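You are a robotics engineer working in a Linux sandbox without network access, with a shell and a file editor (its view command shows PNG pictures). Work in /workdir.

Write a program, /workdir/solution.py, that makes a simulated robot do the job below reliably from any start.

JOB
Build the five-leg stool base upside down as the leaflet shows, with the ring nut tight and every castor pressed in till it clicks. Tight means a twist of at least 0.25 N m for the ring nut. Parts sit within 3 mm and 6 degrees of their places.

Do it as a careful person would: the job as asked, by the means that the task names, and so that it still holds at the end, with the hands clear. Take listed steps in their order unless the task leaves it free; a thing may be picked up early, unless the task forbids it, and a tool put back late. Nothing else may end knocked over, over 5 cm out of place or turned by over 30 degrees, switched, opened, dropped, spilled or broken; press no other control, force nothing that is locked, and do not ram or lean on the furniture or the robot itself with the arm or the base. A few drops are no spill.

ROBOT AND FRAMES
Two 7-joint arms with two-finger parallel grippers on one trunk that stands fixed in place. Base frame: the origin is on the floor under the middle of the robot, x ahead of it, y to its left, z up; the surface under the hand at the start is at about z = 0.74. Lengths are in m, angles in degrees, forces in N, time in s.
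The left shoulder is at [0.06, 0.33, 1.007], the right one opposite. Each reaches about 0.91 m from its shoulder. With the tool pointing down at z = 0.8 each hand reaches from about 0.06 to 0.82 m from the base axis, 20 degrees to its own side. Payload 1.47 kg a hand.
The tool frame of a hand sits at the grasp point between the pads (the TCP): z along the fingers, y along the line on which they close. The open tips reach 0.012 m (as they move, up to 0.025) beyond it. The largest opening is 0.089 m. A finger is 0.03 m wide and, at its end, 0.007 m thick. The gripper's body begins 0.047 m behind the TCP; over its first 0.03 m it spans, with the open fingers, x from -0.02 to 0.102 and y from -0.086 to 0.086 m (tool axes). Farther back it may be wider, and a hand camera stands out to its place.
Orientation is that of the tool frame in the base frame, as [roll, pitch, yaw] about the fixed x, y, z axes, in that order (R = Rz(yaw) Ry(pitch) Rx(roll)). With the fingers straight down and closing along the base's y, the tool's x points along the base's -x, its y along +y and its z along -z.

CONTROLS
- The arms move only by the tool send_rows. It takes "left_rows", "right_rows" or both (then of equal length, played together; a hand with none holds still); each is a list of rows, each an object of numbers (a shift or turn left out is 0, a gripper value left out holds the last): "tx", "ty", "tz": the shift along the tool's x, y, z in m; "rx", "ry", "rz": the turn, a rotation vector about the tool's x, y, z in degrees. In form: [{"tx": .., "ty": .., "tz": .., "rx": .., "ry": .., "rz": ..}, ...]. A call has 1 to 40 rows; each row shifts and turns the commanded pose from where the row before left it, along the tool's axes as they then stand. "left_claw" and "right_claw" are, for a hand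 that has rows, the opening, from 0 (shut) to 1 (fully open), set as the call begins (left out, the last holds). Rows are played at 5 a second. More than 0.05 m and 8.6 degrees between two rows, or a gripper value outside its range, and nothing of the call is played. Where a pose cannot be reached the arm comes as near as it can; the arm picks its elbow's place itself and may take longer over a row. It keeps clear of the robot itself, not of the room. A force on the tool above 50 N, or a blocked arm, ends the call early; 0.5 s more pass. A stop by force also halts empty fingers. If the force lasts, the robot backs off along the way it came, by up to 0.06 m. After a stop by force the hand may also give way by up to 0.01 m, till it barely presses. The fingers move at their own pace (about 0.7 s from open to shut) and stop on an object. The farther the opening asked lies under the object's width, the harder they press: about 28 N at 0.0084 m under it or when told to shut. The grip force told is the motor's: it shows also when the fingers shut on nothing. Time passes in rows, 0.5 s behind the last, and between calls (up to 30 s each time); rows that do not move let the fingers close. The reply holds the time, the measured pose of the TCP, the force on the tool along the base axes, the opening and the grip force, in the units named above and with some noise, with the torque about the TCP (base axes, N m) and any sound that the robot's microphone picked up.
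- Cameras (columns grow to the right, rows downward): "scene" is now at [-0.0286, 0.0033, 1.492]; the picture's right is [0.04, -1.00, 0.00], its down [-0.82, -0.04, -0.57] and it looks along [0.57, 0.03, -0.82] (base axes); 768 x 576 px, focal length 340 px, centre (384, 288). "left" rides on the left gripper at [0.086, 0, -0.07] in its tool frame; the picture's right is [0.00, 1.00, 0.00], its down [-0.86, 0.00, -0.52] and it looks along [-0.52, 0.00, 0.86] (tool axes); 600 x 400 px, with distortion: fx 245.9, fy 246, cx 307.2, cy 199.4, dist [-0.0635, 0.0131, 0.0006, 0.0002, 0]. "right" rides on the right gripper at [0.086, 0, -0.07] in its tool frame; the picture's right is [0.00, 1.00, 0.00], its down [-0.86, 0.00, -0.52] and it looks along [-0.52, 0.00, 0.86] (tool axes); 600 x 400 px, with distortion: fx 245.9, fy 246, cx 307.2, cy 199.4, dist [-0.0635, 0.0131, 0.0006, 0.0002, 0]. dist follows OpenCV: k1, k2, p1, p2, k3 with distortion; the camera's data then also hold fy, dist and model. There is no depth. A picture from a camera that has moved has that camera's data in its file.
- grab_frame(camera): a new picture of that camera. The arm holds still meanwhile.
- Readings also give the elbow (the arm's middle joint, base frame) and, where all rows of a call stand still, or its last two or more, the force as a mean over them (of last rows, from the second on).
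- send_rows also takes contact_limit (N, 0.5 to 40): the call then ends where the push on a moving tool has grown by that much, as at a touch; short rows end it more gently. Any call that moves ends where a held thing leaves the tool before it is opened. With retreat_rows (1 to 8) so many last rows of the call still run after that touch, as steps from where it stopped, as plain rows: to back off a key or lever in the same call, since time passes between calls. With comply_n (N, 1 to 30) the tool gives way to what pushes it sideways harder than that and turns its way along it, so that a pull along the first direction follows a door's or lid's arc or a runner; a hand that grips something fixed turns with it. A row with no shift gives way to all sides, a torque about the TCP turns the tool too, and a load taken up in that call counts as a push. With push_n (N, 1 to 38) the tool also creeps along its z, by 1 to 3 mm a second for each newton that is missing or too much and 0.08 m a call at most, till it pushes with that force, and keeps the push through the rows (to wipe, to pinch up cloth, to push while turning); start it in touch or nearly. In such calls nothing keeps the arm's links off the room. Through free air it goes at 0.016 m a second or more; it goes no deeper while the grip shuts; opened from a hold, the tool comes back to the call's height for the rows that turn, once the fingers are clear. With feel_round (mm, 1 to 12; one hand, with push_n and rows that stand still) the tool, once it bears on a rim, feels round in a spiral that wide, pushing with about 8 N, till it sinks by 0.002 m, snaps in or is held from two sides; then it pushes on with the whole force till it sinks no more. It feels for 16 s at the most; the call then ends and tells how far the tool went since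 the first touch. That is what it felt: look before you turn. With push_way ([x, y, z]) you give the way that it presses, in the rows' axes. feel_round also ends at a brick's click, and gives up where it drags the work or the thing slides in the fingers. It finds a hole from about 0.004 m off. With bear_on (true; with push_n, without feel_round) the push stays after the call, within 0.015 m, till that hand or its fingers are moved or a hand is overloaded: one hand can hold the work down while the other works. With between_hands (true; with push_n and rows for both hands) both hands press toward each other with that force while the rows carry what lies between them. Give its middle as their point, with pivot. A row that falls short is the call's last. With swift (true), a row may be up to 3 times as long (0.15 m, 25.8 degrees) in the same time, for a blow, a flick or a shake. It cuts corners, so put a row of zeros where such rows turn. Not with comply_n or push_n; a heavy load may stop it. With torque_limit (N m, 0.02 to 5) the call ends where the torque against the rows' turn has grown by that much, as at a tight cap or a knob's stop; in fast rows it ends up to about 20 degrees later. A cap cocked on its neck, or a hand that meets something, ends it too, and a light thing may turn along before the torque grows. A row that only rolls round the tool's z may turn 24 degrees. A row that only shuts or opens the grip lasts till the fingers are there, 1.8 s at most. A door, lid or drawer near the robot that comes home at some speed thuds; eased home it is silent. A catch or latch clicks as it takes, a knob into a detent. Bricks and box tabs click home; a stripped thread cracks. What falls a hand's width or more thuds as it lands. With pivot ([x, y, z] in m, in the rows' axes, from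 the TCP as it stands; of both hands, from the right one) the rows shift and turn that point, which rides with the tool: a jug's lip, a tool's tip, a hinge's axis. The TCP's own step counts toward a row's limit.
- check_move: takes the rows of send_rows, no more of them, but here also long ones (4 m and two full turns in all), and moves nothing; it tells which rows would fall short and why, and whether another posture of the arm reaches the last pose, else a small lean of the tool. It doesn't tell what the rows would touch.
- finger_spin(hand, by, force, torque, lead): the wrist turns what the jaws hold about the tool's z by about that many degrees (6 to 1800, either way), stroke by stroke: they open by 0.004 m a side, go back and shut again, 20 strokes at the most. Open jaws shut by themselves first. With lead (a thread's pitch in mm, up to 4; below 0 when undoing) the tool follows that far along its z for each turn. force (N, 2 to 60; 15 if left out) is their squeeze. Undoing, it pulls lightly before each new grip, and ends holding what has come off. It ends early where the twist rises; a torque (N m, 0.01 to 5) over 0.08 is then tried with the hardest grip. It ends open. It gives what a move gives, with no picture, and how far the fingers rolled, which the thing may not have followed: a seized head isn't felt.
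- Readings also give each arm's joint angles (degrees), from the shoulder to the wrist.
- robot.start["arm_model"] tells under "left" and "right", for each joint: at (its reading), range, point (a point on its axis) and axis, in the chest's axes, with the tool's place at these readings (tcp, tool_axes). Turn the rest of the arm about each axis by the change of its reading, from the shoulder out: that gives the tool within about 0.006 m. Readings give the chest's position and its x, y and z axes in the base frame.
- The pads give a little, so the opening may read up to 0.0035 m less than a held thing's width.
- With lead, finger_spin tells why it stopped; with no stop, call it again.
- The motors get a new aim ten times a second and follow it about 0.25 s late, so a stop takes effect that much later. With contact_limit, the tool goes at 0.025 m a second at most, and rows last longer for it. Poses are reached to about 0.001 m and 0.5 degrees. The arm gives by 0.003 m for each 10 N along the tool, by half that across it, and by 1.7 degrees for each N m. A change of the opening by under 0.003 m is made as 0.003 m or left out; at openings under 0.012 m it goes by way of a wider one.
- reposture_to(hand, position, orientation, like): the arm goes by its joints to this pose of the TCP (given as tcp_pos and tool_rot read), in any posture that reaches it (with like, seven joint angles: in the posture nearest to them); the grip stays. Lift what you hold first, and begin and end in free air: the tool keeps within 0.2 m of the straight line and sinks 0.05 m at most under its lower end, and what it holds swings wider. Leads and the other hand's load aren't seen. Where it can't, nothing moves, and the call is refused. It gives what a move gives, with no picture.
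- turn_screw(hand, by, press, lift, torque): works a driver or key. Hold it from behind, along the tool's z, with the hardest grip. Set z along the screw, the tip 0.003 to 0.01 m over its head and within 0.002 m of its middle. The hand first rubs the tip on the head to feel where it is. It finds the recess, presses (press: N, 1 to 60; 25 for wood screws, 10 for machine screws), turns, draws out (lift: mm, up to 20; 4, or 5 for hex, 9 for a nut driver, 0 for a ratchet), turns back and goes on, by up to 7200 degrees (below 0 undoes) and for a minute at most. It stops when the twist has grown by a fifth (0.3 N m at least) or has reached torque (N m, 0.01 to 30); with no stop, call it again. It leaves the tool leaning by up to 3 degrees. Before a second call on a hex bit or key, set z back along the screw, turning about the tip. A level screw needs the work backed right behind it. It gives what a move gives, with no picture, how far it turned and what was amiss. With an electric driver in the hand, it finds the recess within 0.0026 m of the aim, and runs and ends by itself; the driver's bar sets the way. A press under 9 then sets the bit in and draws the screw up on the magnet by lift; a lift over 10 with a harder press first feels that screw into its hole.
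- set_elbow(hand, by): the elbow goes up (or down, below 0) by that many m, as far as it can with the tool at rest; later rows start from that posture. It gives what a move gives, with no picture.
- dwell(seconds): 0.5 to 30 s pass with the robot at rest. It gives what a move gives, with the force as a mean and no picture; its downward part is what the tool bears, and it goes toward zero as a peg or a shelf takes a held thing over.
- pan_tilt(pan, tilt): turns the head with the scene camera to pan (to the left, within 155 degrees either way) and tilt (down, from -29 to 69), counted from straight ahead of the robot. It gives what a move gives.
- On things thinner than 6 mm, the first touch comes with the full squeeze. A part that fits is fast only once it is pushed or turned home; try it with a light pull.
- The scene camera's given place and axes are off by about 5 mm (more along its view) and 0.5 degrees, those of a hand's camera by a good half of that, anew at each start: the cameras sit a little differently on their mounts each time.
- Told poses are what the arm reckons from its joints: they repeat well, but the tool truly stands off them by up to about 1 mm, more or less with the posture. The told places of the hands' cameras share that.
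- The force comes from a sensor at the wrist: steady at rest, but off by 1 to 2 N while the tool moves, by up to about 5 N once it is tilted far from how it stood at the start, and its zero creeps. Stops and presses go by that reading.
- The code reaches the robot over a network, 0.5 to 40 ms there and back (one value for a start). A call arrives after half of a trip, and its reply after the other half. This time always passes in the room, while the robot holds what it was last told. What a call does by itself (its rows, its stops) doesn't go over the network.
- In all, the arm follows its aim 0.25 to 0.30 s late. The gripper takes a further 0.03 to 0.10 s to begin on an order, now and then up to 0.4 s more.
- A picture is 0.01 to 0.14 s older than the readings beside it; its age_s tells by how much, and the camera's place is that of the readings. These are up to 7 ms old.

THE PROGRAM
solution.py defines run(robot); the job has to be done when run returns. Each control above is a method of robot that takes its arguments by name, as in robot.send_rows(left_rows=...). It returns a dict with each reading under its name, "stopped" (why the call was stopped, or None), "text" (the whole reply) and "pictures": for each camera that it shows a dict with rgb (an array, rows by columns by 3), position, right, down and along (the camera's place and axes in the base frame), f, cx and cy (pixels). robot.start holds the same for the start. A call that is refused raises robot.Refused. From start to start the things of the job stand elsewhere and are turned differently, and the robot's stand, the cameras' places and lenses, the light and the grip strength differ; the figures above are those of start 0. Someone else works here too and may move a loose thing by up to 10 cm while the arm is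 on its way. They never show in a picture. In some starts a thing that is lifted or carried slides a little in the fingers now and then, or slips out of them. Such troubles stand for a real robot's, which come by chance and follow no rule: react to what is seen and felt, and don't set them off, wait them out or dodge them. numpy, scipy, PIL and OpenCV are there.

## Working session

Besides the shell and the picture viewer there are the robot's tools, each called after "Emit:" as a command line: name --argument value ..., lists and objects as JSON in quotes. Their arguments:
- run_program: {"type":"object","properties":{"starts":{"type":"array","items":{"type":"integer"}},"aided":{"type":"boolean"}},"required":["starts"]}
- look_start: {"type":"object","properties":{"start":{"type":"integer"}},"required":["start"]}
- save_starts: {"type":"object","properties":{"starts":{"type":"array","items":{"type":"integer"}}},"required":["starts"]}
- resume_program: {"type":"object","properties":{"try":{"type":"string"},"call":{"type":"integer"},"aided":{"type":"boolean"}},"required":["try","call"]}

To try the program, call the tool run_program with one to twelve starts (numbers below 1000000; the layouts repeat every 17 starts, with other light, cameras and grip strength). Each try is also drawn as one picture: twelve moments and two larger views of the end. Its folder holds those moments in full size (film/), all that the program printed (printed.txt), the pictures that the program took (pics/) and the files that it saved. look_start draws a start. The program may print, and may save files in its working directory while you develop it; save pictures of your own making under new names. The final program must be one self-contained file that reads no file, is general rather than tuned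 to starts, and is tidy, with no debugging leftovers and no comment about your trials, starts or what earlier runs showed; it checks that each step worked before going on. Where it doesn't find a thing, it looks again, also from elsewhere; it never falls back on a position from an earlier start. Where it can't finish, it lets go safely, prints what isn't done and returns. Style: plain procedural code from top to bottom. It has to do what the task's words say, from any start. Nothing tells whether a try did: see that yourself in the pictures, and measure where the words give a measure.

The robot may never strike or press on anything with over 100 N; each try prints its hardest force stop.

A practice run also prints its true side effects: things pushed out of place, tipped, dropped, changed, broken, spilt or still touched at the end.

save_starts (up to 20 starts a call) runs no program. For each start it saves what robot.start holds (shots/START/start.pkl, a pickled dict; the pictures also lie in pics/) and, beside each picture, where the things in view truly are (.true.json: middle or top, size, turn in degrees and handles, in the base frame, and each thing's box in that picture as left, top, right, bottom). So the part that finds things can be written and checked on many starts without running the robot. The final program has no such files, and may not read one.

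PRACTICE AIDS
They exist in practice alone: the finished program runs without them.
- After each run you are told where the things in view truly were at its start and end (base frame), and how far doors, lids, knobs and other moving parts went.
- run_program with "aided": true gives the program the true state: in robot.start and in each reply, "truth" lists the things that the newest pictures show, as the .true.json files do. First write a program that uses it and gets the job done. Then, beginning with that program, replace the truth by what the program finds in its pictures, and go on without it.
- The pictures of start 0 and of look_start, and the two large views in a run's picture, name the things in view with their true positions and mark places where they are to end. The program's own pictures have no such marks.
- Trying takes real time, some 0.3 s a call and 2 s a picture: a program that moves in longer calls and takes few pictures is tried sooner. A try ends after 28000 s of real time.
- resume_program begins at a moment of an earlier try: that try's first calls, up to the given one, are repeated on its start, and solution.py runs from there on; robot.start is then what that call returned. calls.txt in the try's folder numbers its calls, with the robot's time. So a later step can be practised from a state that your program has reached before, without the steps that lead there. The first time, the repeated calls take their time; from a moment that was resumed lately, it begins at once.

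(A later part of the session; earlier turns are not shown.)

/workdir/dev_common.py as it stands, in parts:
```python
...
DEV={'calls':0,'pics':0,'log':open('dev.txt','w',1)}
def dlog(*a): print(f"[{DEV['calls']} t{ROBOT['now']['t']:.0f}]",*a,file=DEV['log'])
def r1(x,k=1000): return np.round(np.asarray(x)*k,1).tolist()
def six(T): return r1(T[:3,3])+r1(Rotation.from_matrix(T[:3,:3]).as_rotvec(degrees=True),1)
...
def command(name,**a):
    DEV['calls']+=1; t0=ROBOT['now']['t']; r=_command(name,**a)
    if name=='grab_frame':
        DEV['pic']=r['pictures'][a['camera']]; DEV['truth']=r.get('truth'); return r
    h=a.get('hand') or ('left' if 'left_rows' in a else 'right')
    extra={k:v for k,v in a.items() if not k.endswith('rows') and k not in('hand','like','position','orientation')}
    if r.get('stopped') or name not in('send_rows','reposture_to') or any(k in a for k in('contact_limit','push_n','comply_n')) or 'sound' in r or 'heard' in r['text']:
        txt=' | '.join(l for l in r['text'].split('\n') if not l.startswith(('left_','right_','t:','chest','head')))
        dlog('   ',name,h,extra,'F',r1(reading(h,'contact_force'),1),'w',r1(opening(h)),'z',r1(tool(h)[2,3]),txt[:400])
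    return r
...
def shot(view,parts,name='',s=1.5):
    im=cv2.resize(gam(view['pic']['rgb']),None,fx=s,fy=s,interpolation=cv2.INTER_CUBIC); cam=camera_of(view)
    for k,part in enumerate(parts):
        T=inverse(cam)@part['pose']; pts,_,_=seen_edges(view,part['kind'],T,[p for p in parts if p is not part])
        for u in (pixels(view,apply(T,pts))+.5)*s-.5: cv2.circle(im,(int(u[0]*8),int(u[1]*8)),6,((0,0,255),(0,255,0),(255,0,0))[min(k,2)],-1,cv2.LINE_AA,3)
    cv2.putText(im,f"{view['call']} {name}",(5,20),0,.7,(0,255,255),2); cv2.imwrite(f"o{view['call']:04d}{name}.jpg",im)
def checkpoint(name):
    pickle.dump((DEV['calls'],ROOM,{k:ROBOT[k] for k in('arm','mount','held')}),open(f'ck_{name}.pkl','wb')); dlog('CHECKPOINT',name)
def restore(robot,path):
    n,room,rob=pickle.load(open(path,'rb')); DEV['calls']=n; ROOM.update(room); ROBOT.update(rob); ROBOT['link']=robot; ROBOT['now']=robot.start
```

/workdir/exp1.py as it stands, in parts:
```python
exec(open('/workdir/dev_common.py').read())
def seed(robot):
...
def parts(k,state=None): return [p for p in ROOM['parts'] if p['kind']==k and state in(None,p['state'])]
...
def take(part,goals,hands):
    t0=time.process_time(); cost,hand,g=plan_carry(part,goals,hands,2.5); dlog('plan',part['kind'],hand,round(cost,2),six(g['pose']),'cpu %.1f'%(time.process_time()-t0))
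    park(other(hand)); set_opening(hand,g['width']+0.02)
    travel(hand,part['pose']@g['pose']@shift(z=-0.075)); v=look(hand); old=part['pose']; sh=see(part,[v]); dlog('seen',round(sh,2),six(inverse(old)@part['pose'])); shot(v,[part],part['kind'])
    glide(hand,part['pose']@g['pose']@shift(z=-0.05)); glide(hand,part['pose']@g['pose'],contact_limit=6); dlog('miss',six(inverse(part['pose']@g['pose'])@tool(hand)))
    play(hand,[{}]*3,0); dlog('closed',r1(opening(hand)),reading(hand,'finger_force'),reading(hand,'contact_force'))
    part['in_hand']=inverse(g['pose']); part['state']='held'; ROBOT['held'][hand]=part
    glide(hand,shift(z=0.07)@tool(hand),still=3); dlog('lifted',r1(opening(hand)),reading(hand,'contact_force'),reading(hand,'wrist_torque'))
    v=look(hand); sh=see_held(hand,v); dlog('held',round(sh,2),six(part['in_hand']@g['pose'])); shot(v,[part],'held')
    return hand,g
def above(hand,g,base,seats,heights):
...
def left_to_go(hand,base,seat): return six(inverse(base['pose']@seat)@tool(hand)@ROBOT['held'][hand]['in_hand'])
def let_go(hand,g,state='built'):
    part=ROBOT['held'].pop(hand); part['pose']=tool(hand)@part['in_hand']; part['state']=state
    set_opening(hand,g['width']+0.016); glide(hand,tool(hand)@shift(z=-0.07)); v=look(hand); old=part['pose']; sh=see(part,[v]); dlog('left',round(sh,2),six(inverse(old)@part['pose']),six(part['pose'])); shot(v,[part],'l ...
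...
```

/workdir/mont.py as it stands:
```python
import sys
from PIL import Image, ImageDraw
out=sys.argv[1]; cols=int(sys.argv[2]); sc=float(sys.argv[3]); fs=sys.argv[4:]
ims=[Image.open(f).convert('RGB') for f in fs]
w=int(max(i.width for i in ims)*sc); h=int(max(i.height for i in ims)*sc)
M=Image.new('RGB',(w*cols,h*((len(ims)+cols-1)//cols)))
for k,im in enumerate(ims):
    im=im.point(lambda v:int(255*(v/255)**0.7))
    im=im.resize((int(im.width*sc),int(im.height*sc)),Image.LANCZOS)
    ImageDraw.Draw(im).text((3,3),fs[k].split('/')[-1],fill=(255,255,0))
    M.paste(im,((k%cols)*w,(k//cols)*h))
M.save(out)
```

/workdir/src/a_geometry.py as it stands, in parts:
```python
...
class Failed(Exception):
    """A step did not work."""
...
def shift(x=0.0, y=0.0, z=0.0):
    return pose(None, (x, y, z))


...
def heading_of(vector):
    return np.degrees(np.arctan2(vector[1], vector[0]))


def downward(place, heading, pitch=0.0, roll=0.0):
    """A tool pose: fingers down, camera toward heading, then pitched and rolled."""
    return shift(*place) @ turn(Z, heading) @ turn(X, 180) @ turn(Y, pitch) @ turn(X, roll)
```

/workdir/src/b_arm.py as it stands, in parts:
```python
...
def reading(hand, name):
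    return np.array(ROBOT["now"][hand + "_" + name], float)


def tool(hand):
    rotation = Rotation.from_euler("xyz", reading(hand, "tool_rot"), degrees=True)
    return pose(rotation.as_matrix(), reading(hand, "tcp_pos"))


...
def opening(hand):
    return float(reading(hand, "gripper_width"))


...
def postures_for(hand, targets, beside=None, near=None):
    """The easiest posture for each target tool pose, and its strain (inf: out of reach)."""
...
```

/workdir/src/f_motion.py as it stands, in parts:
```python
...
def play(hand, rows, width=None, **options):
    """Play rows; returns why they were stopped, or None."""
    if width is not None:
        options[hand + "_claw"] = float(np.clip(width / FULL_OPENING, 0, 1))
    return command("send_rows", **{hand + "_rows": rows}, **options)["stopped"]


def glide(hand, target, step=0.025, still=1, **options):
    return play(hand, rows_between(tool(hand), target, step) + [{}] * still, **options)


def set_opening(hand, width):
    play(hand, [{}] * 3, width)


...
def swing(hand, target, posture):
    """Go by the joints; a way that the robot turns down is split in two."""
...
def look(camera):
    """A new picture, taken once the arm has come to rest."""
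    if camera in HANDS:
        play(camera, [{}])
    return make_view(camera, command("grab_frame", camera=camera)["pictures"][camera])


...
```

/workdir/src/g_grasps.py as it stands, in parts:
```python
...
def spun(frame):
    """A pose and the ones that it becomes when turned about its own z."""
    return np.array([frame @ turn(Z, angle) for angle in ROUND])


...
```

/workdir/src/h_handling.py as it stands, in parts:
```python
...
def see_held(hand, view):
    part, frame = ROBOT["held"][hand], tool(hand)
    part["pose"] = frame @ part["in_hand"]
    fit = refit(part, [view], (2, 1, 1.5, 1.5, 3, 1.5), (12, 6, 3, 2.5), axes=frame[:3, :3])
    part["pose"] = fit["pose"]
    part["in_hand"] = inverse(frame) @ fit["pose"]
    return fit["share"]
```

View /workdir/v/a.png

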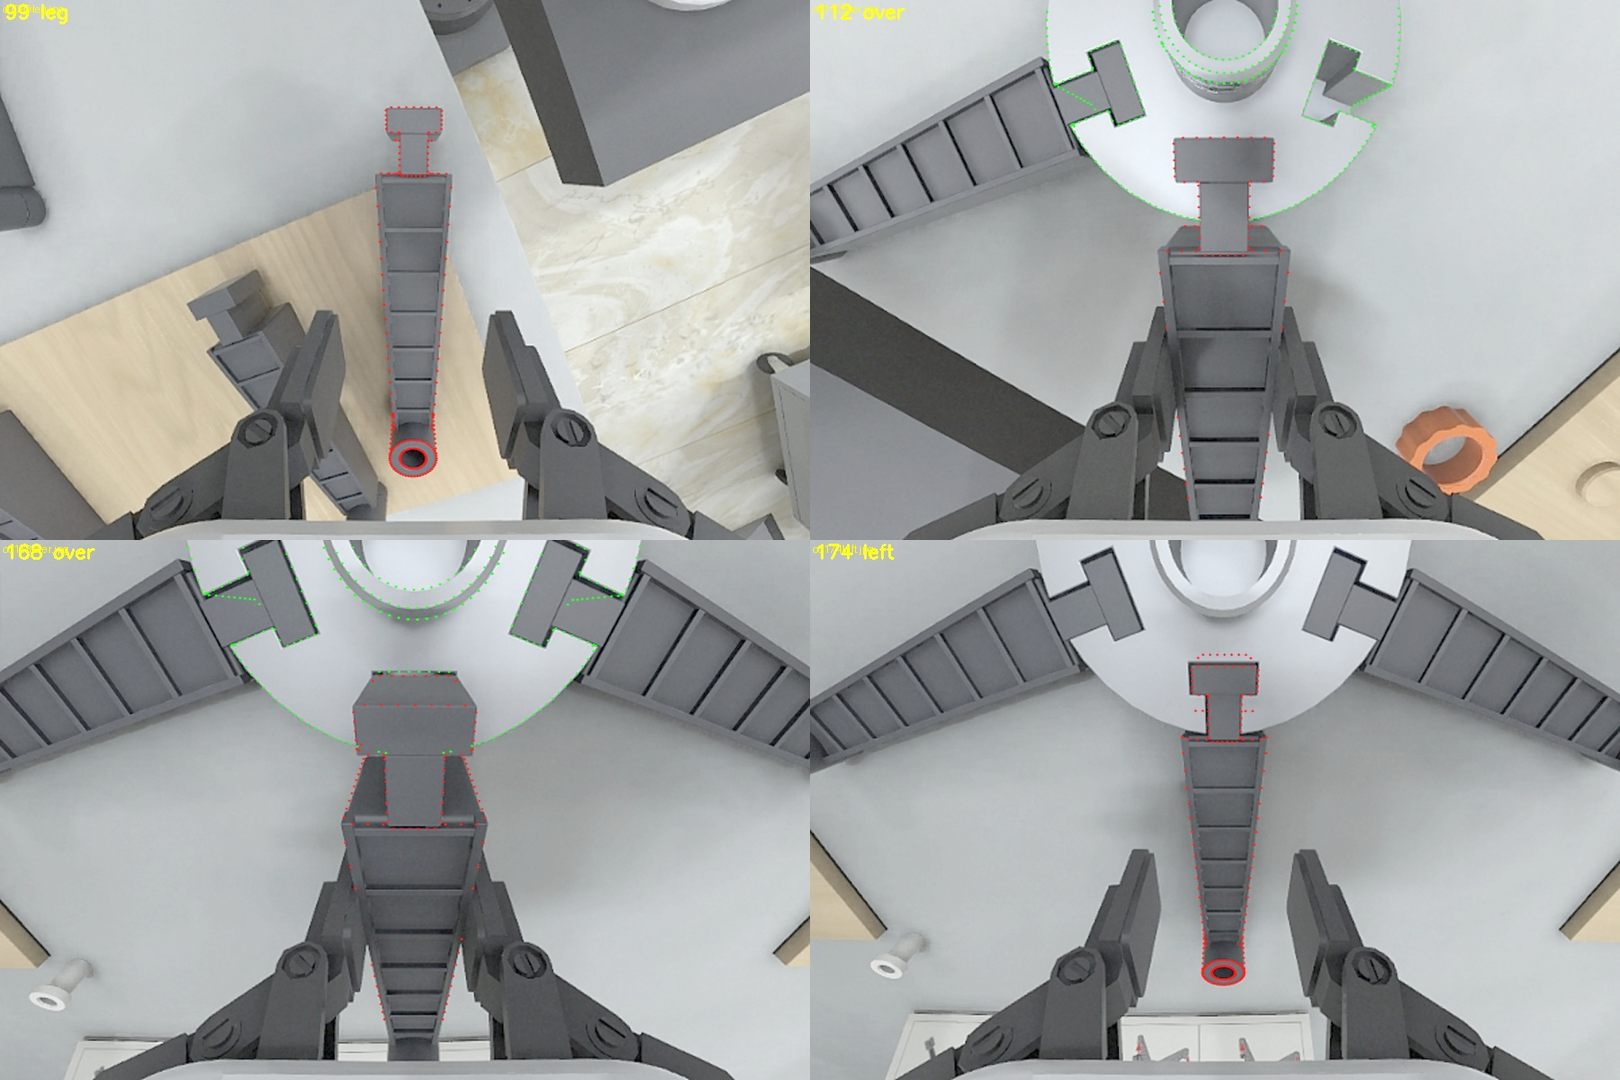

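```bash
cd /workdir && cat > exp2.py <<'E'
exec(open('/workdir/exp1.py').read())
def run(robot):
    restore(robot,'/workdir/runs/007_start1/ck_legs.pkl'); hub=parts('hub')[0]
    for p in parts('leg'): p['pose']=shift(z=0.74-p['pose'][2,3])@p['pose']
    plate=parts('plate')[0]; seats=spun(shift(z=0.046))
    hand,g=take(plate,hub['pose']@seats,('right',)); seat=above(hand,g,hub,seats,[0.06,0.034,0.034])
    glide(hand,shift(z=-0.037)@tool(hand),step=0.005,contact_limit=8); dlog('to go',left_to_go(hand,hub,seat)); let_go(hand,g)
    nut=parts('nut')[0]; seats=spun(shift(z=0.062))
    hand,g=take(nut,hub['pose']@seats,('right',)); seat=above(hand,g,hub,seats,[0.05,0.02,0.02])
    glide(hand,shift(z=-0.02)@tool(hand),step=0.003,contact_limit=4); dlog('to go',left_to_go(hand,hub,seat)); checkpoint('nut')
    v=look(hand); see_held(hand,v); shot(v,[nut,hub],'nut'); dlog('to go',left_to_go(hand,hub,seat))
    for k in range(4):
        r=command('finger_spin',hand=hand,by=720,force=20,torque=0.5,lead=2.0); dlog(r['text'][-700:])
        v=look(hand); shot(v,[hub],'spin'); dlog('to go',left_to_go(hand,hub,seat))
E
echo "exec(open('/workdir/exp2.py').read())" > solution.py
```

```text
(no output)
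```

Emit:
resume_program --try "007_start1" --call 174

```text
start 1: the program crashed; ended at 244 s after 23 calls; force stops 0; side effects: none; picture: runs/008_start1/film.png
truly, at the start (base frame, m): slotted hub middle [0.469, 0.121, 0.777], turned 106.0 degrees; locking plate middle [0.565, -0.272, 0.768], turned -90.0 degrees; base leg middle [0.305, 0.474, 0.775], turned 64.0 degrees; socket insert middle [0.307, -0.358, 0.767], turned -90.0 degrees; base leg middle [0.403, 0.516, 0.775], turned 85.0 degrees; socket insert middle [0.365, -0.361, 0.767], turned 93.0 degrees; base leg middle [0.453, 0.433, 0.775], turned 89.0 degrees; socket insert middle [0.454, -0.363, 0.767], turned 111.0 degrees; base leg middle [0.569, 0.471, 0.775], turned -81.0 degrees; socket insert middle [0.547, -0.371, 0.767], turned -68.0 degrees; base leg middle [0.654, 0.496, 0.775], turned 85.0 degrees; socket insert middle [0.695, -0.19, 0.755], turned -134.0 degrees; ring nut middle [0.35, -0.162, 0.749], turned 53.0 degrees; grey castor middle [0.311, -0.428, 0.796], turned 0.0 degrees; grey castor middle [0.395, -0.428, 0.796], turned 0.0 degrees; grey castor middle [0.479, -0.428, 0.796], turned 0.0 degrees
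truly, at the end (base frame, m): slotted hub middle [0.44, 0.08, 0.777], turned 54.0 degrees; locking plate middle [0.562, -0.275, 0.768], turned -81.0 degrees; base leg middle [0.326, -0.003, 0.763], turned -144.0 degrees; socket insert middle [0.307, -0.358, 0.767], turned -90.0 degrees; base leg middle [0.583, 0.08, 0.763], turned 0.0 degrees; socket insert middle [0.365, -0.361, 0.767], turned 93.0 degrees; base leg middle [0.485, 0.214, 0.763], turned 72.0 degrees; socket insert middle [0.454, -0.363, 0.767], turned 111.0 degrees; base leg middle [0.326, 0.164, 0.763], turned 144.0 degrees; socket insert middle [0.547, -0.371, 0.767], turned -68.0 degrees; base leg middle [0.484, -0.056, 0.763], turned -72.0 degrees; socket insert middle [0.695, -0.19, 0.755], turned -134.0 degrees; ring nut middle [0.35, -0.162, 0.749], turned 53.0 degrees; grey castor middle [0.311, -0.428, 0.796], turned 0.0 degrees; grey castor middle [0.395, -0.428, 0.796], turned 0.0 degrees; grey castor middle [0.479, -0.428, 0.796], turned 0.0 degrees
Traceback (most recent call last):
  File "<string>", line 9, in run
  File "<string>", line 21, in take
TypeError: 'NoneType' object is not subscriptable
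```

```bash
cd /workdir && cut -c1-260 runs/008_start1/dev.txt; python mont.py v/a.png 2 0.9 $(ls runs/008_start1/*.jpg | head -4)
```

```text
[174 t212] plan plate right 0.0 [-0.0, -0.0, 28.5, 68.9, 166.3, 0.0] cpu 0.2
[179 t221] seen 0.63 [-0.3, 1.2, 1.5, -0.2, -0.3, -0.0]
[181 t225]     send_rows right {'contact_limit': 6} F [-0.2, 0.0, -0.2] w 72.1 z 790.2 right joints allow a turn about the tool's z of: [340.0, -90.0]
[181 t225] miss [0.1, -0.7, -0.2, 0.1, 0.2, 0.4]
[182 t227] closed 52.0 27.8 [-3.1 -0.2  0.9]
[183 t228]     send_rows right {} F [-0.1, 0.3, -0.4] w 18.8 z 860.3 right joints allow a turn about the tool's z of: [340.0, -50.0] | stopped in row 6 (right hand): the held thing left the tool; the commanded pose is now the measured one
[183 t228] lifted 18.8 [-0.1  0.3 -0.4] [-0.06 -0.01 -0.01]
[185 t229] held 0.11 [4.1, 1.3, -1.5, -0.1, -0.1, -0.0]
[185 t229] goal cost 6.771525128759114e-07
[188 t235] over 0.06 0.76 hand [0.3, -1.0, 3.4, -1.7, -4.5, 0.1] base [0.9, -0.8, 0.5, -0.2, 0.2, 0.3] off [1.2, 0.1, 63.2, -1.9, -4.5, -0.1]
[189 t236]   miss [-0.2, 0.1, 0.3, -0.0, -0.1, 0.1]
[191 t237] over 0.14 0.75 hand [-3.5, 2.1, -3.3, 2.0, -0.1, -0.1] base [0.2, -0.3, -0.3, -0.4, -0.0, -0.2] off [-3.5, 2.5, 30.9, 1.8, -0.6, 0.1]
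[192 t238]   miss [-0.2, 0.1, -0.2, 0.1, 0.1, 0.0]
[193 t240]     send_rows right {'contact_limit': 8} F [-0.2, 0.1, 0.7] w 0.0 z 840.2 right joints allow a turn about the tool's z of: [80.0, -310.0] | stopped in row 4 (right hand): the force on the tool changed by as much as was asked; the commanded pose now 
[193 t240] to go [-0.2, -0.2, 26.5, 0.0, 0.0, -0.0]
[197 t244] left 0.34 [-4.0, 4.2, -8.6, 1.9, 4.3, 0.1] [444.6, 76.6, 804.9, -7.0, 3.6, 176.7]
```

View /workdir/v/a.png

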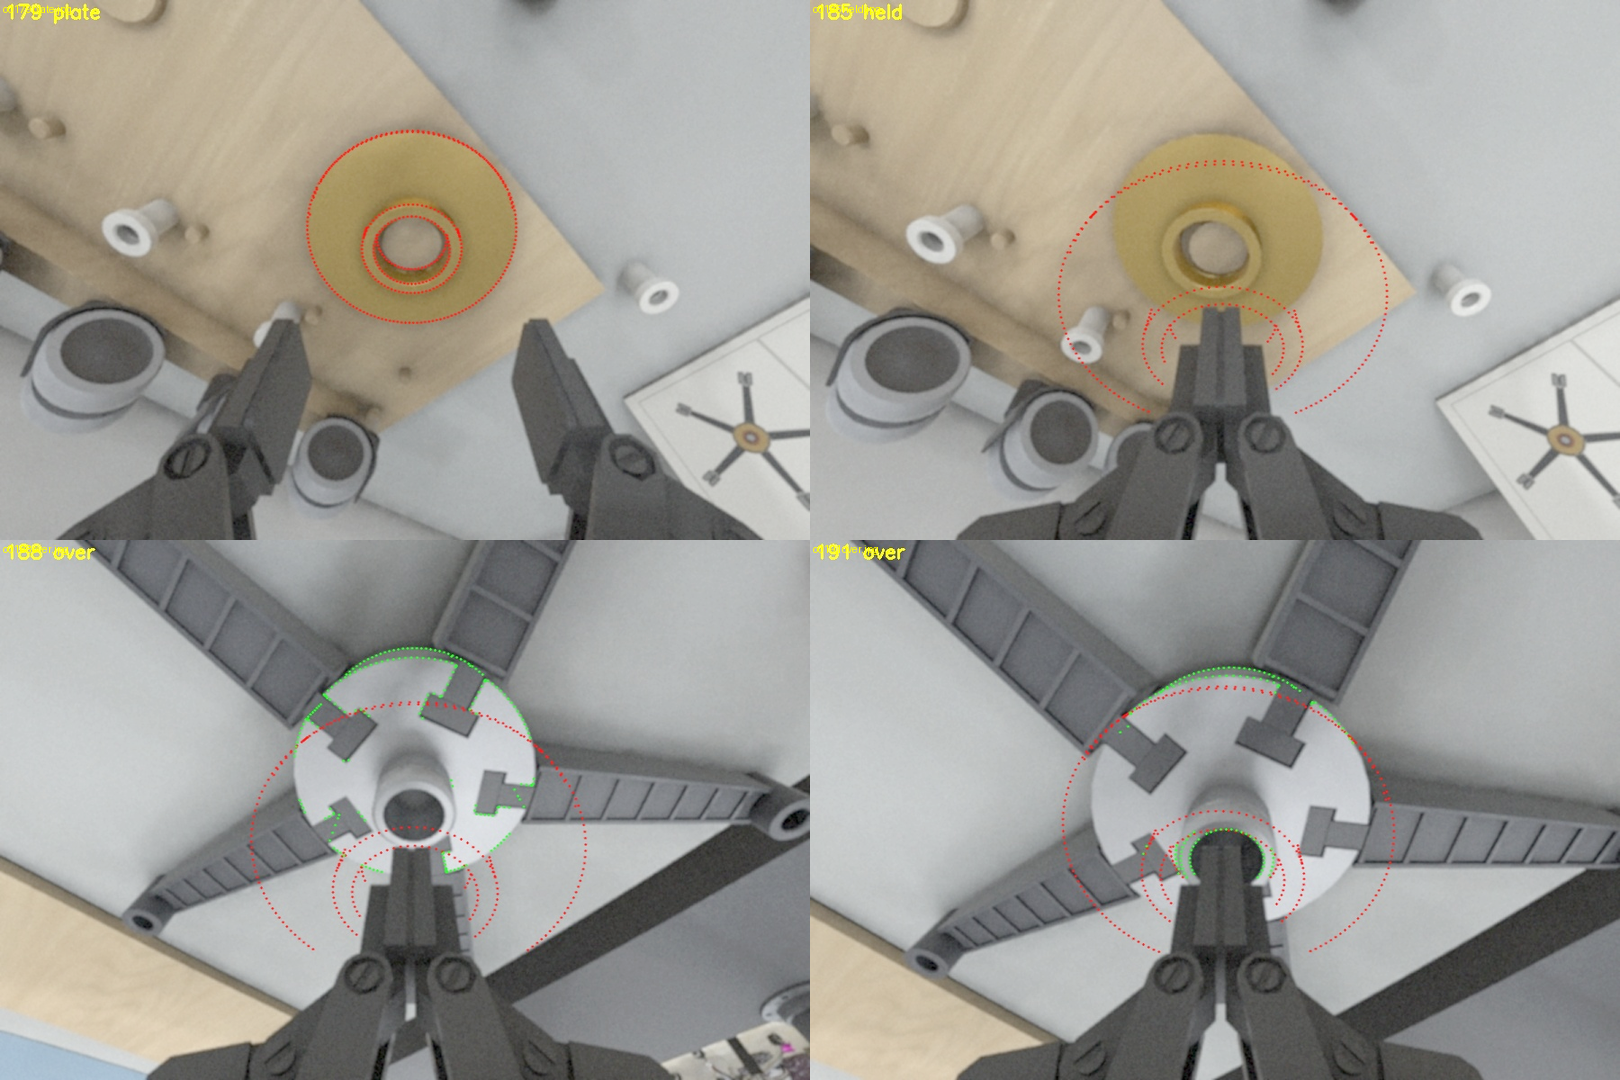

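```bash
cd /workdir && python - <<'E'
s=open('exp1.py').read()
s=s.replace("""    v=look(hand); sh=see_held(hand,v); dlog('held'""","""    if opening(hand)<g['width']-0.006:
        dlog('LOST'); ROBOT['held'].pop(hand); part['state']='loose'; DEV['lost']=DEV.get('lost',0)+1
        if DEV['lost']>3: raise Failed('lost')
        return take(part,goals,hands)
    v=look(hand); sh=see_held(hand,v); dlog('held'""")
open('exp1.py','w').write(s)
E
```

```text
(no output)
```

Emit:
resume_program --try "007_start1" --call 174

```text
start 1: the program ran to its end; ended at 399 s after 55 calls; force stops 0; side effects: none; picture: runs/009_start1/film.png
truly, at the start (base frame, m): slotted hub middle [0.469, 0.121, 0.777], turned 106.0 degrees; locking plate middle [0.565, -0.272, 0.768], turned -90.0 degrees; base leg middle [0.305, 0.474, 0.775], turned 64.0 degrees; socket insert middle [0.307, -0.358, 0.767], turned -90.0 degrees; base leg middle [0.403, 0.516, 0.775], turned 85.0 degrees; socket insert middle [0.365, -0.361, 0.767], turned 93.0 degrees; base leg middle [0.453, 0.433, 0.775], turned 89.0 degrees; socket insert middle [0.454, -0.363, 0.767], turned 111.0 degrees; base leg middle [0.569, 0.471, 0.775], turned -81.0 degrees; socket insert middle [0.547, -0.371, 0.767], turned -68.0 degrees; base leg middle [0.654, 0.496, 0.775], turned 85.0 degrees; socket insert middle [0.695, -0.19, 0.755], turned -134.0 degrees; ring nut middle [0.35, -0.162, 0.749], turned 53.0 degrees; grey castor middle [0.311, -0.428, 0.796], turned 0.0 degrees; grey castor middle [0.395, -0.428, 0.796], turned 0.0 degrees; grey castor middle [0.479, -0.428, 0.796], turned 0.0 degrees
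truly, at the end (base frame, m): slotted hub middle [0.441, 0.08, 0.777], turned 36.0 degrees; locking plate middle [0.442, 0.079, 0.794], turned -141.0 degrees; base leg middle [0.307, 0.032, 0.763], turned -160.0 degrees; socket insert middle [0.307, -0.358, 0.767], turned -90.0 degrees; base leg middle [0.577, 0.04, 0.763], turned -16.0 degrees; socket insert middle [0.365, -0.361, 0.767], turned 93.0 degrees; base leg middle [0.521, 0.197, 0.763], turned 56.0 degrees; socket insert middle [0.454, -0.363, 0.767], turned 111.0 degrees; base leg middle [0.355, 0.193, 0.763], turned 128.0 degrees; socket insert middle [0.547, -0.371, 0.767], turned -68.0 degrees; base leg middle [0.445, -0.062, 0.763], turned -88.0 degrees; socket insert middle [0.695, -0.19, 0.755], turned -134.0 degrees; ring nut middle [0.441, 0.08, 0.811], turned -149.0 degrees; grey castor middle [0.311, -0.428, 0.796], turned 0.0 degrees; grey castor middle [0.395, -0.428, 0.796], turned 0.0 degrees; grey castor middle [0.479, -0.428, 0.796], turned 0.0 degrees
```

```bash
cd /workdir && cut -c1-900 runs/009_start1/dev.txt | sed 's/[a-z]* joints allow a turn about the tool.s z of: [^]]*]//'
```

```text
[174 t212] plan plate right 0.0 [-0.0, -0.0, 28.5, 68.9, 166.3, 0.0] cpu 0.2
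[179 t221] seen 0.65 [-0.3, 1.4, 1.5, -0.2, -0.3, -0.0]
[181 t225]     send_rows right {'contact_limit': 6} F [0.0, 0.3, -0.2] w 72.1 z 789.1 
[181 t225] miss [-0.5, 0.2, 0.9, -0.0, 0.0, -0.2]
[182 t227] closed 52.0 28.2 [-2.  -1.4  0.5]
[183 t228] lifted 52.0 [ 0.1  0.1 -3.9] [-0.03  0.01 -0.01]
[185 t229] held 0.52 [0.3, 0.8, -1.6, 0.5, 0.6, -0.0]
[185 t229] goal cost 0.0016981795682365474
[188 t232] over 0.55 0.47 hand [-0.5, 0.4, 0.2, -0.0, 0.2, 0.0] base [1.2, 0.1, 1.0, 0.0, -0.2, 0.2] off [-0.4, -1.2, 58.8, -0.4, 0.1, 0.0]
[189 t233]   miss [0.7, 0.1, -0.3, -0.0, 0.0, 0.2]
[191 t234] over 0.53 0.56 hand [-0.3, -0.2, -0.3, 0.0, -0.1, -0.0] base [-0.1, -0.0, -0.6, 0.1, 0.1, 0.0] off [-1.0, 0.2, 34.6, 0.0, -0.2, -0.2]
[192 t235]   miss [0.1, 0.4, -0.3, -0.2, -0.1, 0.2]
[193 t238]     send_rows right {'contact_limit': 8} F [-0.1, 0.3, -2.8] w 52.0 z 815.4  | stopped in row 9 (right hand): the force on the tool changed by as much as was asked; the commanded pose now lies on the row's line, as far along as the tool got
[193 t238] to go [0.4, 0.8, 1.2, 0.0, -0.2, -0.2]
[197 t241] left 0.67 [0.1, 0.0, -0.1, -0.1, -0.1, 0.0] [441.0, 81.3, 788.4, -0.1, 0.0, -33.3]
[197 t241] plan nut right 0.4 [-0.0, 0.0, 25.6, 173.9, 46.6, 0.0] cpu 0.2
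[201 t246] seen 0.58 [0.1, 1.3, 1.1, -0.5, 0.7, -0.0]
[203 t250]     send_rows right {'contact_limit': 6} F [-0.1, 0.3, 0.1] w 74.4 z 767.1 
[203 t250] miss [0.4, 0.1, -0.4, -0.2, 0.1, -0.1]
[204 t251] closed 56.4 28.0 [-0.2  0.2  0. ]
[205 t253] lifted 56.4 [ 0.1  0.1 -0.3] [-0.04  0.01 -0.01]
[207 t254] held 0.43 [-0.8, -0.6, 0.0, 0.2, -1.9, 0.0]
[207 t254] goal cost 0.001879681030479213
[210 t256] over 0.41 0.42 hand [-0.1, -0.2, -0.8, 0.0, -0.0, 0.0] base [0.6, -0.3, 0.2, 1.5, 1.8, 1.4] off [-5.2, -0.4, 48.7, 0.2, -2.3, -1.7]
[211 t258]   miss [0.1, 0.2, 0.3, -0.2, 0.2, -0.4]
[213 t258] over 0.42 0.63 hand [-0.1, -0.2, -0.1, 0.0, -0.0, 0.0] base [-0.5, -0.2, 0.2, -1.6, -1.5, -1.3] off [2.6, -0.2, 19.6, 0.1, 1.9, 1.7]
[214 t260]   miss [-0.1, -0.2, -0.3, -0.0, -0.2, 0.1]
[215 t261]     send_rows right {'contact_limit': 4} F [0.1, 0.3, 0.1] w 56.4 z 842.6  | stopped in row 5 (right hand): the force on the tool changed by as much as was asked; the commanded pose now lies on the row's line, as far along as the tool got
[215 t261] to go [0.2, 0.3, 12.6, -0.1, 0.2, -0.1]
[215 t261] CHECKPOINT nut
[217 t262] to go [1.5, 1.6, 14.0, 1.8, -1.1, -0.1]
[218 t323]     finger_spin right {'by': 720, 'force': 20, 'torque': 0.5, 'lead': 2.0} F [-0.3, -0.4, -0.2] w 70.4 z 841.5 fingers rolled: 605.0 | strokes: 9
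[218 t323] t_torque: [-0.02, -0.02, 0.01]
left_gripper_width: 0.0492
left_finger_force: 0.0
left_joint angles: [-28.8, -14.1, 0.8, 116.3, 0.2, 77.7, -18.1]
left_elbow: [0.0421, 0.3191, 1.304]
right_tcp_pos: [0.4402, 0.08, 0.8415]
right_tool_rot: [179.2, 1.3, -162.5]
right_contact_force: [-0.3, -0.4, -0.2]
right_mean force: [0.06, -0.16, -0.85]
right_wrist_torque: [0.05, -0.05, -0.01]
right_gripper_width: 0.0704
right_finger_force: 0.1
right_joint angles: [105.6, 59.7, -78.5, 102.3, 62.7, 72.8, 172.6]
right_elbow: [0.0399, -0.0669, 1.1459]
chest position: [0.0001, -0.0001, 1.0069]
chest axes: [[1.0, 0.0, 0.0], [0.0, 1.0, 0.0], [0.0, 0.0, 1.0]]
head pan, tilt: [5.0, 56.5]
fingers rolled: 605.0
strokes: 9
[220 t324] to go [-0.4, -1.3, 12.9, -1.9, 0.2, 140.5]
[221 t394]     finger_spin right {'by': 720, 'force': 20, 'torque': 0.5, 'lead': 2.0} F [0.1, 0.0, -0.3] w 69.6 z 840.5 fingers rolled: 700.0 | strokes: 7 | stopped: the twist at the wrist rose to the torque asked for
[221 t394]  0.0492
left_finger_force: 0.1
left_joint angles: [-28.7, -14.1, 0.8, 116.3, 0.1, 77.7, -18.1]
left_elbow: [0.042, 0.3199, 1.304]
right_tcp_pos: [0.4401, 0.079, 0.8405]
right_tool_rot: [-179.5, -1.5, 31.6]
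right_contact_force: [0.1, 0.0, -0.3]
right_mean force: [-0.08, 0.1, -0.39]
right_wrist_torque: [0.0, 0.01, 0.0]
right_gripper_width: 0.0696
right_finger_force: 0.1
right_joint angles: [54.9, 24.2, -8.6, 107.4, 5.0, 47.1, 12.1]
right_elbow: [0.1629, -0.1981, 1.2529]
chest position: [0.0001, -0.0001, 1.0069]
chest axes: [[1.0, 0.0, 0.0], [0.0, 1.0, 0.0], [0.0, 0.0, 1.0]]
head pan, tilt: [5.0, 56.5]
fingers rolled: 700.0
strokes: 7
stopped: the twist at the wrist rose to the torque asked for
[223 t394] to go [-1.0, -0.5, 11.9, 2.3, -1.3, -25.4]
[224 t396]     finger_spin right {'by': 720, 'force': 20, 'torque': 0.5, 'lead': 2.0} F [-0.1, 0.5, -0.4] w 0.0 z 842.5 fingers rolled: 0.0 | strokes: 0 | stopped: the grip shut on nothing
[224 t396]  -0.2]
left_wrist_torque: [0.01, 0.07, 0.01]
left_gripper_width: 0.0492
left_finger_force: 0.1
left_joint angles: [-28.7, -14.1, 0.8, 116.3, 0.1, 77.7, -18.1]
left_elbow: [0.042, 0.3199, 1.304]
right_tcp_pos: [0.4408, 0.0779, 0.8425]
right_tool_rot: [-179.0, -1.8, 31.4]
right_contact_force: [-0.1, 0.5, -0.4]
right_wrist_torque: [-0.07, -0.01, -0.02]
right_gripper_width: 0.0
right_finger_force: 22.2
right_joint angles: [54.6, 23.8, -8.5, 107.7, 5.3, 46.9, 11.8]
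right_elbow: [0.1618, -0.199, 1.254]
chest position: [0.0001, -0.0001, 1.0069]
chest axes: [[1.0, 0.0, 0.0], [0.0, 1.0, 0.0], [0.0, 0.0, 1.0]]
head pan, tilt: [5.0, 56.5]
fingers rolled: 0.0
strokes: 0
stopped: the grip shut on nothing
[226 t396] to go [0.5, -2.0, 15.1, 2.9, -1.6, -25.7]
[227 t398]     finger_spin right {'by': 720, 'force': 20, 'torque': 0.5, 'lead': 2.0} F [0.0, 0.2, -0.4] w 0.0 z 843.8 fingers rolled: 0.0 | strokes: 0 | stopped: the jaws are shut, and hold nothing
[227 t398] 
left_gripper_width: 0.0492
left_finger_force: 0.1
left_joint angles: [-28.7, -14.1, 0.8, 116.3, 0.1, 77.7, -18.1]
left_elbow: [0.042, 0.3199, 1.304]
right_tcp_pos: [0.4421, 0.0781, 0.8438]
right_tool_rot: [-179.0, -1.9, 31.3]
right_contact_force: [0.0, 0.2, -0.4]
right_mean force: [0.03, 0.2, -0.29]
right_wrist_torque: [-0.04, 0.0, -0.01]
right_gripper_width: 0.0
right_finger_force: 22.2
right_joint angles: [54.5, 23.8, -8.6, 107.6, 5.4, 46.9, 11.8]
right_elbow: [0.1632, -0.2, 1.2541]
chest position: [0.0001, -0.0001, 1.0069]
chest axes: [[1.0, 0.0, 0.0], [0.0, 1.0, 0.0], [0.0, 0.0, 1.0]]
head pan, tilt: [5.0, 56.5]
fingers rolled: 0.0
strokes: 0
stopped: the jaws are shut, and hold nothing
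[229 t399] to go [0.5, -2.0, 15.2, 2.9, -1.6, -25.7]
```

```bash
cd /workdir && head -3 runs/009_start1/calls.txt; tail -n 18 runs/009_start1/calls.txt | head -6; python - <<'E'
s=open('dev_common.py').read()
s=s.replace("('left_','right_','t:','chest','head')","('left','right','t:','chest','head')").replace("'z',r1(tool(h)[2,3]),txt[:400]","'z',r1(tool(h)[2,3]),'Tz',reading(h,'wrist_torque')[2],txt[:260]").replace("'comply_n'))","'comply_n','torque_limit'))")
open('dev_common.py','w').write(s)
E
cat > exp2.py <<'E'
exec(open('/workdir/exp1.py').read())
def run(robot):
    restore(robot,'/workdir/runs/009_start1/ck_nut.pkl'); hub=parts('hub')[0]; hand='right'
    nut=ROBOT['held'].pop(hand); nut['pose']=tool(hand)@nut['in_hand']; nut['state']='built'; set_opening(hand,0.07)
    glide(hand,shift(z=0.04)@tool(hand)); v=look(hand); dlog(see(nut,[v]),six(nut['pose'])); shot(v,[nut],'nut')
    c=nut['pose'][:3,3].copy(); z=c[2]+0.0255
    h0=heading_of(c-[0.06,-0.33,0])+120
    q,_=postures_for(hand,downward((c[0],c[1],z+0.03),h0)[None]); swing(hand,downward((c[0],c[1],z+0.03),h0),q[0]); glide(hand,downward((c[0],c[1],z),h0))
    for k in range(8):
        play(hand,[{}]*2,0); dlog('grip',r1(opening(hand)),r1(reading(hand,'joint angles'),1),r1(tool(hand)[:3,3]))
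        stop=play(hand,[{'rz':12}]*20,push_n=2,torque_limit=0.15); dlog('turned',r1(reading(hand,'joint angles'),1),r1(tool(hand)[:3,3]))
        if stop:
            for j in range(8):
                play(hand,[{'rz':1}]*4+[{}]*2); dlog('slow',reading(hand,'wrist_torque'),reading(hand,'contact_force'),round(heading_of(tool(hand)[:3,0]),1),r1(tool(hand)[2,3]))
        z=tool(hand)[2,3]; set_opening(hand,0.068)
        if stop: break
        q,_=postures_for(hand,downward((c[0],c[1],z),h0)[None]); swing(hand,downward((c[0],c[1],z),h0),q[0])
    glide(hand,shift(z=0.07)@tool(hand)); nut['pose'][2,3]=0.802; v=look(hand); dlog(see(nut,[v]),six(nut['pose'])); shot(v,[nut],'nut')
    for leg in parts('leg'): dlog(see(leg,[v],(2,2,.5,.2,.2,3)),six(leg['pose']))
    checkpoint('tight')
E
```

```text
1 3.5 s reposture_to
2 6.2 s reposture_to
3 7.0 s send_rows
212 258.4 s send_rows
213 258.4 s grab_frame
214 259.5 s send_rows
215 260.9 s send_rows
216 261.7 s send_rows
217 261.7 s grab_frame
```

Emit:
resume_program --try "009_start1" --call 215

```text
start 1: the program ran to its end; ended at 344 s after 36 calls; force stops 0; side effects: none; picture: runs/010_start1/film.png
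truly, at the start (base frame, m): slotted hub middle [0.469, 0.121, 0.777], turned 106.0 degrees; locking plate middle [0.565, -0.272, 0.768], turned -90.0 degrees; base leg middle [0.305, 0.474, 0.775], turned 64.0 degrees; socket insert middle [0.307, -0.358, 0.767], turned -90.0 degrees; base leg middle [0.403, 0.516, 0.775], turned 85.0 degrees; socket insert middle [0.365, -0.361, 0.767], turned 93.0 degrees; base leg middle [0.453, 0.433, 0.775], turned 89.0 degrees; socket insert middle [0.454, -0.363, 0.767], turned 111.0 degrees; base leg middle [0.569, 0.471, 0.775], turned -81.0 degrees; socket insert middle [0.547, -0.371, 0.767], turned -68.0 degrees; base leg middle [0.654, 0.496, 0.775], turned 85.0 degrees; socket insert middle [0.695, -0.19, 0.755], turned -134.0 degrees; ring nut middle [0.35, -0.162, 0.749], turned 53.0 degrees; grey castor middle [0.311, -0.428, 0.796], turned 0.0 degrees; grey castor middle [0.395, -0.428, 0.796], turned 0.0 degrees; grey castor middle [0.479, -0.428, 0.796], turned 0.0 degrees
truly, at the end (base frame, m): slotted hub middle [0.44, 0.08, 0.777], turned 26.0 degrees; locking plate middle [0.44, 0.079, 0.794], turned -153.0 degrees; base leg middle [0.3, 0.056, 0.763], turned -169.0 degrees; socket insert middle [0.307, -0.358, 0.767], turned -90.0 degrees; base leg middle [0.567, 0.018, 0.763], turned -25.0 degrees; socket insert middle [0.365, -0.361, 0.767], turned 93.0 degrees; base leg middle [0.539, 0.182, 0.763], turned 47.0 degrees; socket insert middle [0.454, -0.363, 0.767], turned 111.0 degrees; base leg middle [0.373, 0.206, 0.763], turned 119.0 degrees; socket insert middle [0.547, -0.371, 0.767], turned -68.0 degrees; base leg middle [0.42, -0.06, 0.763], turned -97.0 degrees; socket insert middle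 [0.695, -0.19, 0.755], turned -134.0 degrees; ring nut middle [0.44, 0.08, 0.811], turned 41.0 degrees; grey castor middle [0.311, -0.428, 0.796], turned 0.0 degrees; grey castor middle [0.395, -0.428, 0.796], turned 0.0 degrees; grey castor middle [0.479, -0.428, 0.796], turned 0.0 degrees
```

```bash
cd /workdir && cut -c1-400 runs/010_start1/dev.txt
```

```text
[219 t264] 0.44648435723814045 [441.4, 83.0, 812.8, 1.0, -0.6, 27.0]
[222 t270] grip 56.0 [44.6, 26.0, 2.8, 104.1, -1.8, 50.8, -118.7] [441.4, 79.9, 838.2]
[223 t274]     send_rows right {'push_n': 2, 'torque_limit': 0.15} F [-2.5, -3.9, -0.1] w 55.5 z 837.2 Tz 0.02 
[223 t274] turned [75.6, 29.8, -32.4, 104.2, 19.7, 52.1, 106.8] [440.0, 80.8, 837.2]
[226 t283] grip 55.5 [43.9, 25.9, 3.6, 104.6, -2.3, 50.0, -118.4] [441.3, 80.1, 837.3]
[227 t288]     send_rows right {'push_n': 2, 'torque_limit': 0.15} F [-2.8, -3.4, -0.2] w 55.5 z 835.9 Tz 0.04 
[227 t288] turned [75.1, 29.5, -31.7, 104.7, 19.4, 51.2, 107.0] [440.2, 80.8, 835.9]
[230 t296] grip 55.2 [44.4, 26.0, 3.1, 104.7, -1.8, 49.7, -118.9] [440.7, 80.4, 835.7]
[231 t300]     send_rows right {'push_n': 2, 'torque_limit': 0.15} F [-3.7, -5.0, 2.2] w 55.2 z 834.4 Tz 0.01 
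[231 t300] turned [76.0, 29.8, -32.6, 104.9, 19.9, 50.8, 106.6] [440.5, 80.7, 834.4]
[234 t309] grip 55.2 [43.6, 26.2, 4.0, 104.6, -2.4, 49.7, -118.3] [441.2, 80.5, 834.3]
[235 t314]     send_rows right {'push_n': 2, 'torque_limit': 0.15} F [-4.5, -4.6, 2.0] w 55.2 z 833.1 Tz 0.03 
[235 t314] turned [75.3, 29.8, -31.8, 104.8, 19.5, 50.7, 106.8] [440.6, 81.0, 833.1]
[238 t323] grip 55.2 [45.2, 26.3, 2.2, 104.6, -1.4, 49.6, -119.1] [441.2, 80.6, 833.3]
[239 t326]     send_rows right {'push_n': 2, 'torque_limit': 0.15} F [-1.9, -0.1, 0.2] w 55.2 z 832.7 Tz -0.32 stopped in row 13 (right hand): the torque grew by the amount asked; the commanded pose is now the measured one
[239 t326] turned [60.5, 26.9, -15.2, 105.0, 9.7, 49.6, 0.6] [440.2, 80.1, 832.7]
[240 t327] slow [-0.47 -0.37 -0.14] [-1.4 -0.5  1.1] 36.7 832.6
[241 t329] slow [-0.17  0.05  0.53] [-1.2 -3.5  1.7] 33.6 832.5
[242 t331] slow [-0.24  0.04  0.4 ] [ 0.4  2.2 -0.4] 28.8 832.5
[243 t333] slow [-0.67 -0.02  0.32] [-2.5  0.8  0.2] 24.9 832.4
[244 t334] slow [ 0.42 -0.04  0.01] [-1.9 -5.   1. ] 21.3 832.4
[245 t336] slow [-0.64  0.02  0.38] [-1.8  0.5 -0.6] 17.0 832.4
[246 t338] slow [-0.58  0.16  0.38] [-0.2  0.6 -0.2] 12.9 832.3
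[247 t340] slow [ 0.53 -0.11  0.14] [-3.2 -3.8  0.8] 9.2 832.3
[251 t344] 0.5430299696475511 [440.0, 81.7, 802.9, 1.2, -0.7, 27.0]
[251 t344] 0.0815229289311791 [414.8, 61.4, 739.9, 1.1, 0.6, -143.8]
[251 t344] 0.2954352323602313 [475.8, 81.3, 740.0, -0.4, 0.8, -1.0]
[251 t344] 0.06596125451242747 [449.9, 111.1, 740.0, -0.5, 0.4, 71.0]
[251 t344] 0.1044599380221918 [414.8, 101.0, 740.0, -0.9, -0.3, 144.9]
[251 t344] 0.031005102438788415 [458.4, 50.6, 739.9, 0.5, 0.3, -76.5]
[251 t344] CHECKPOINT tight
```

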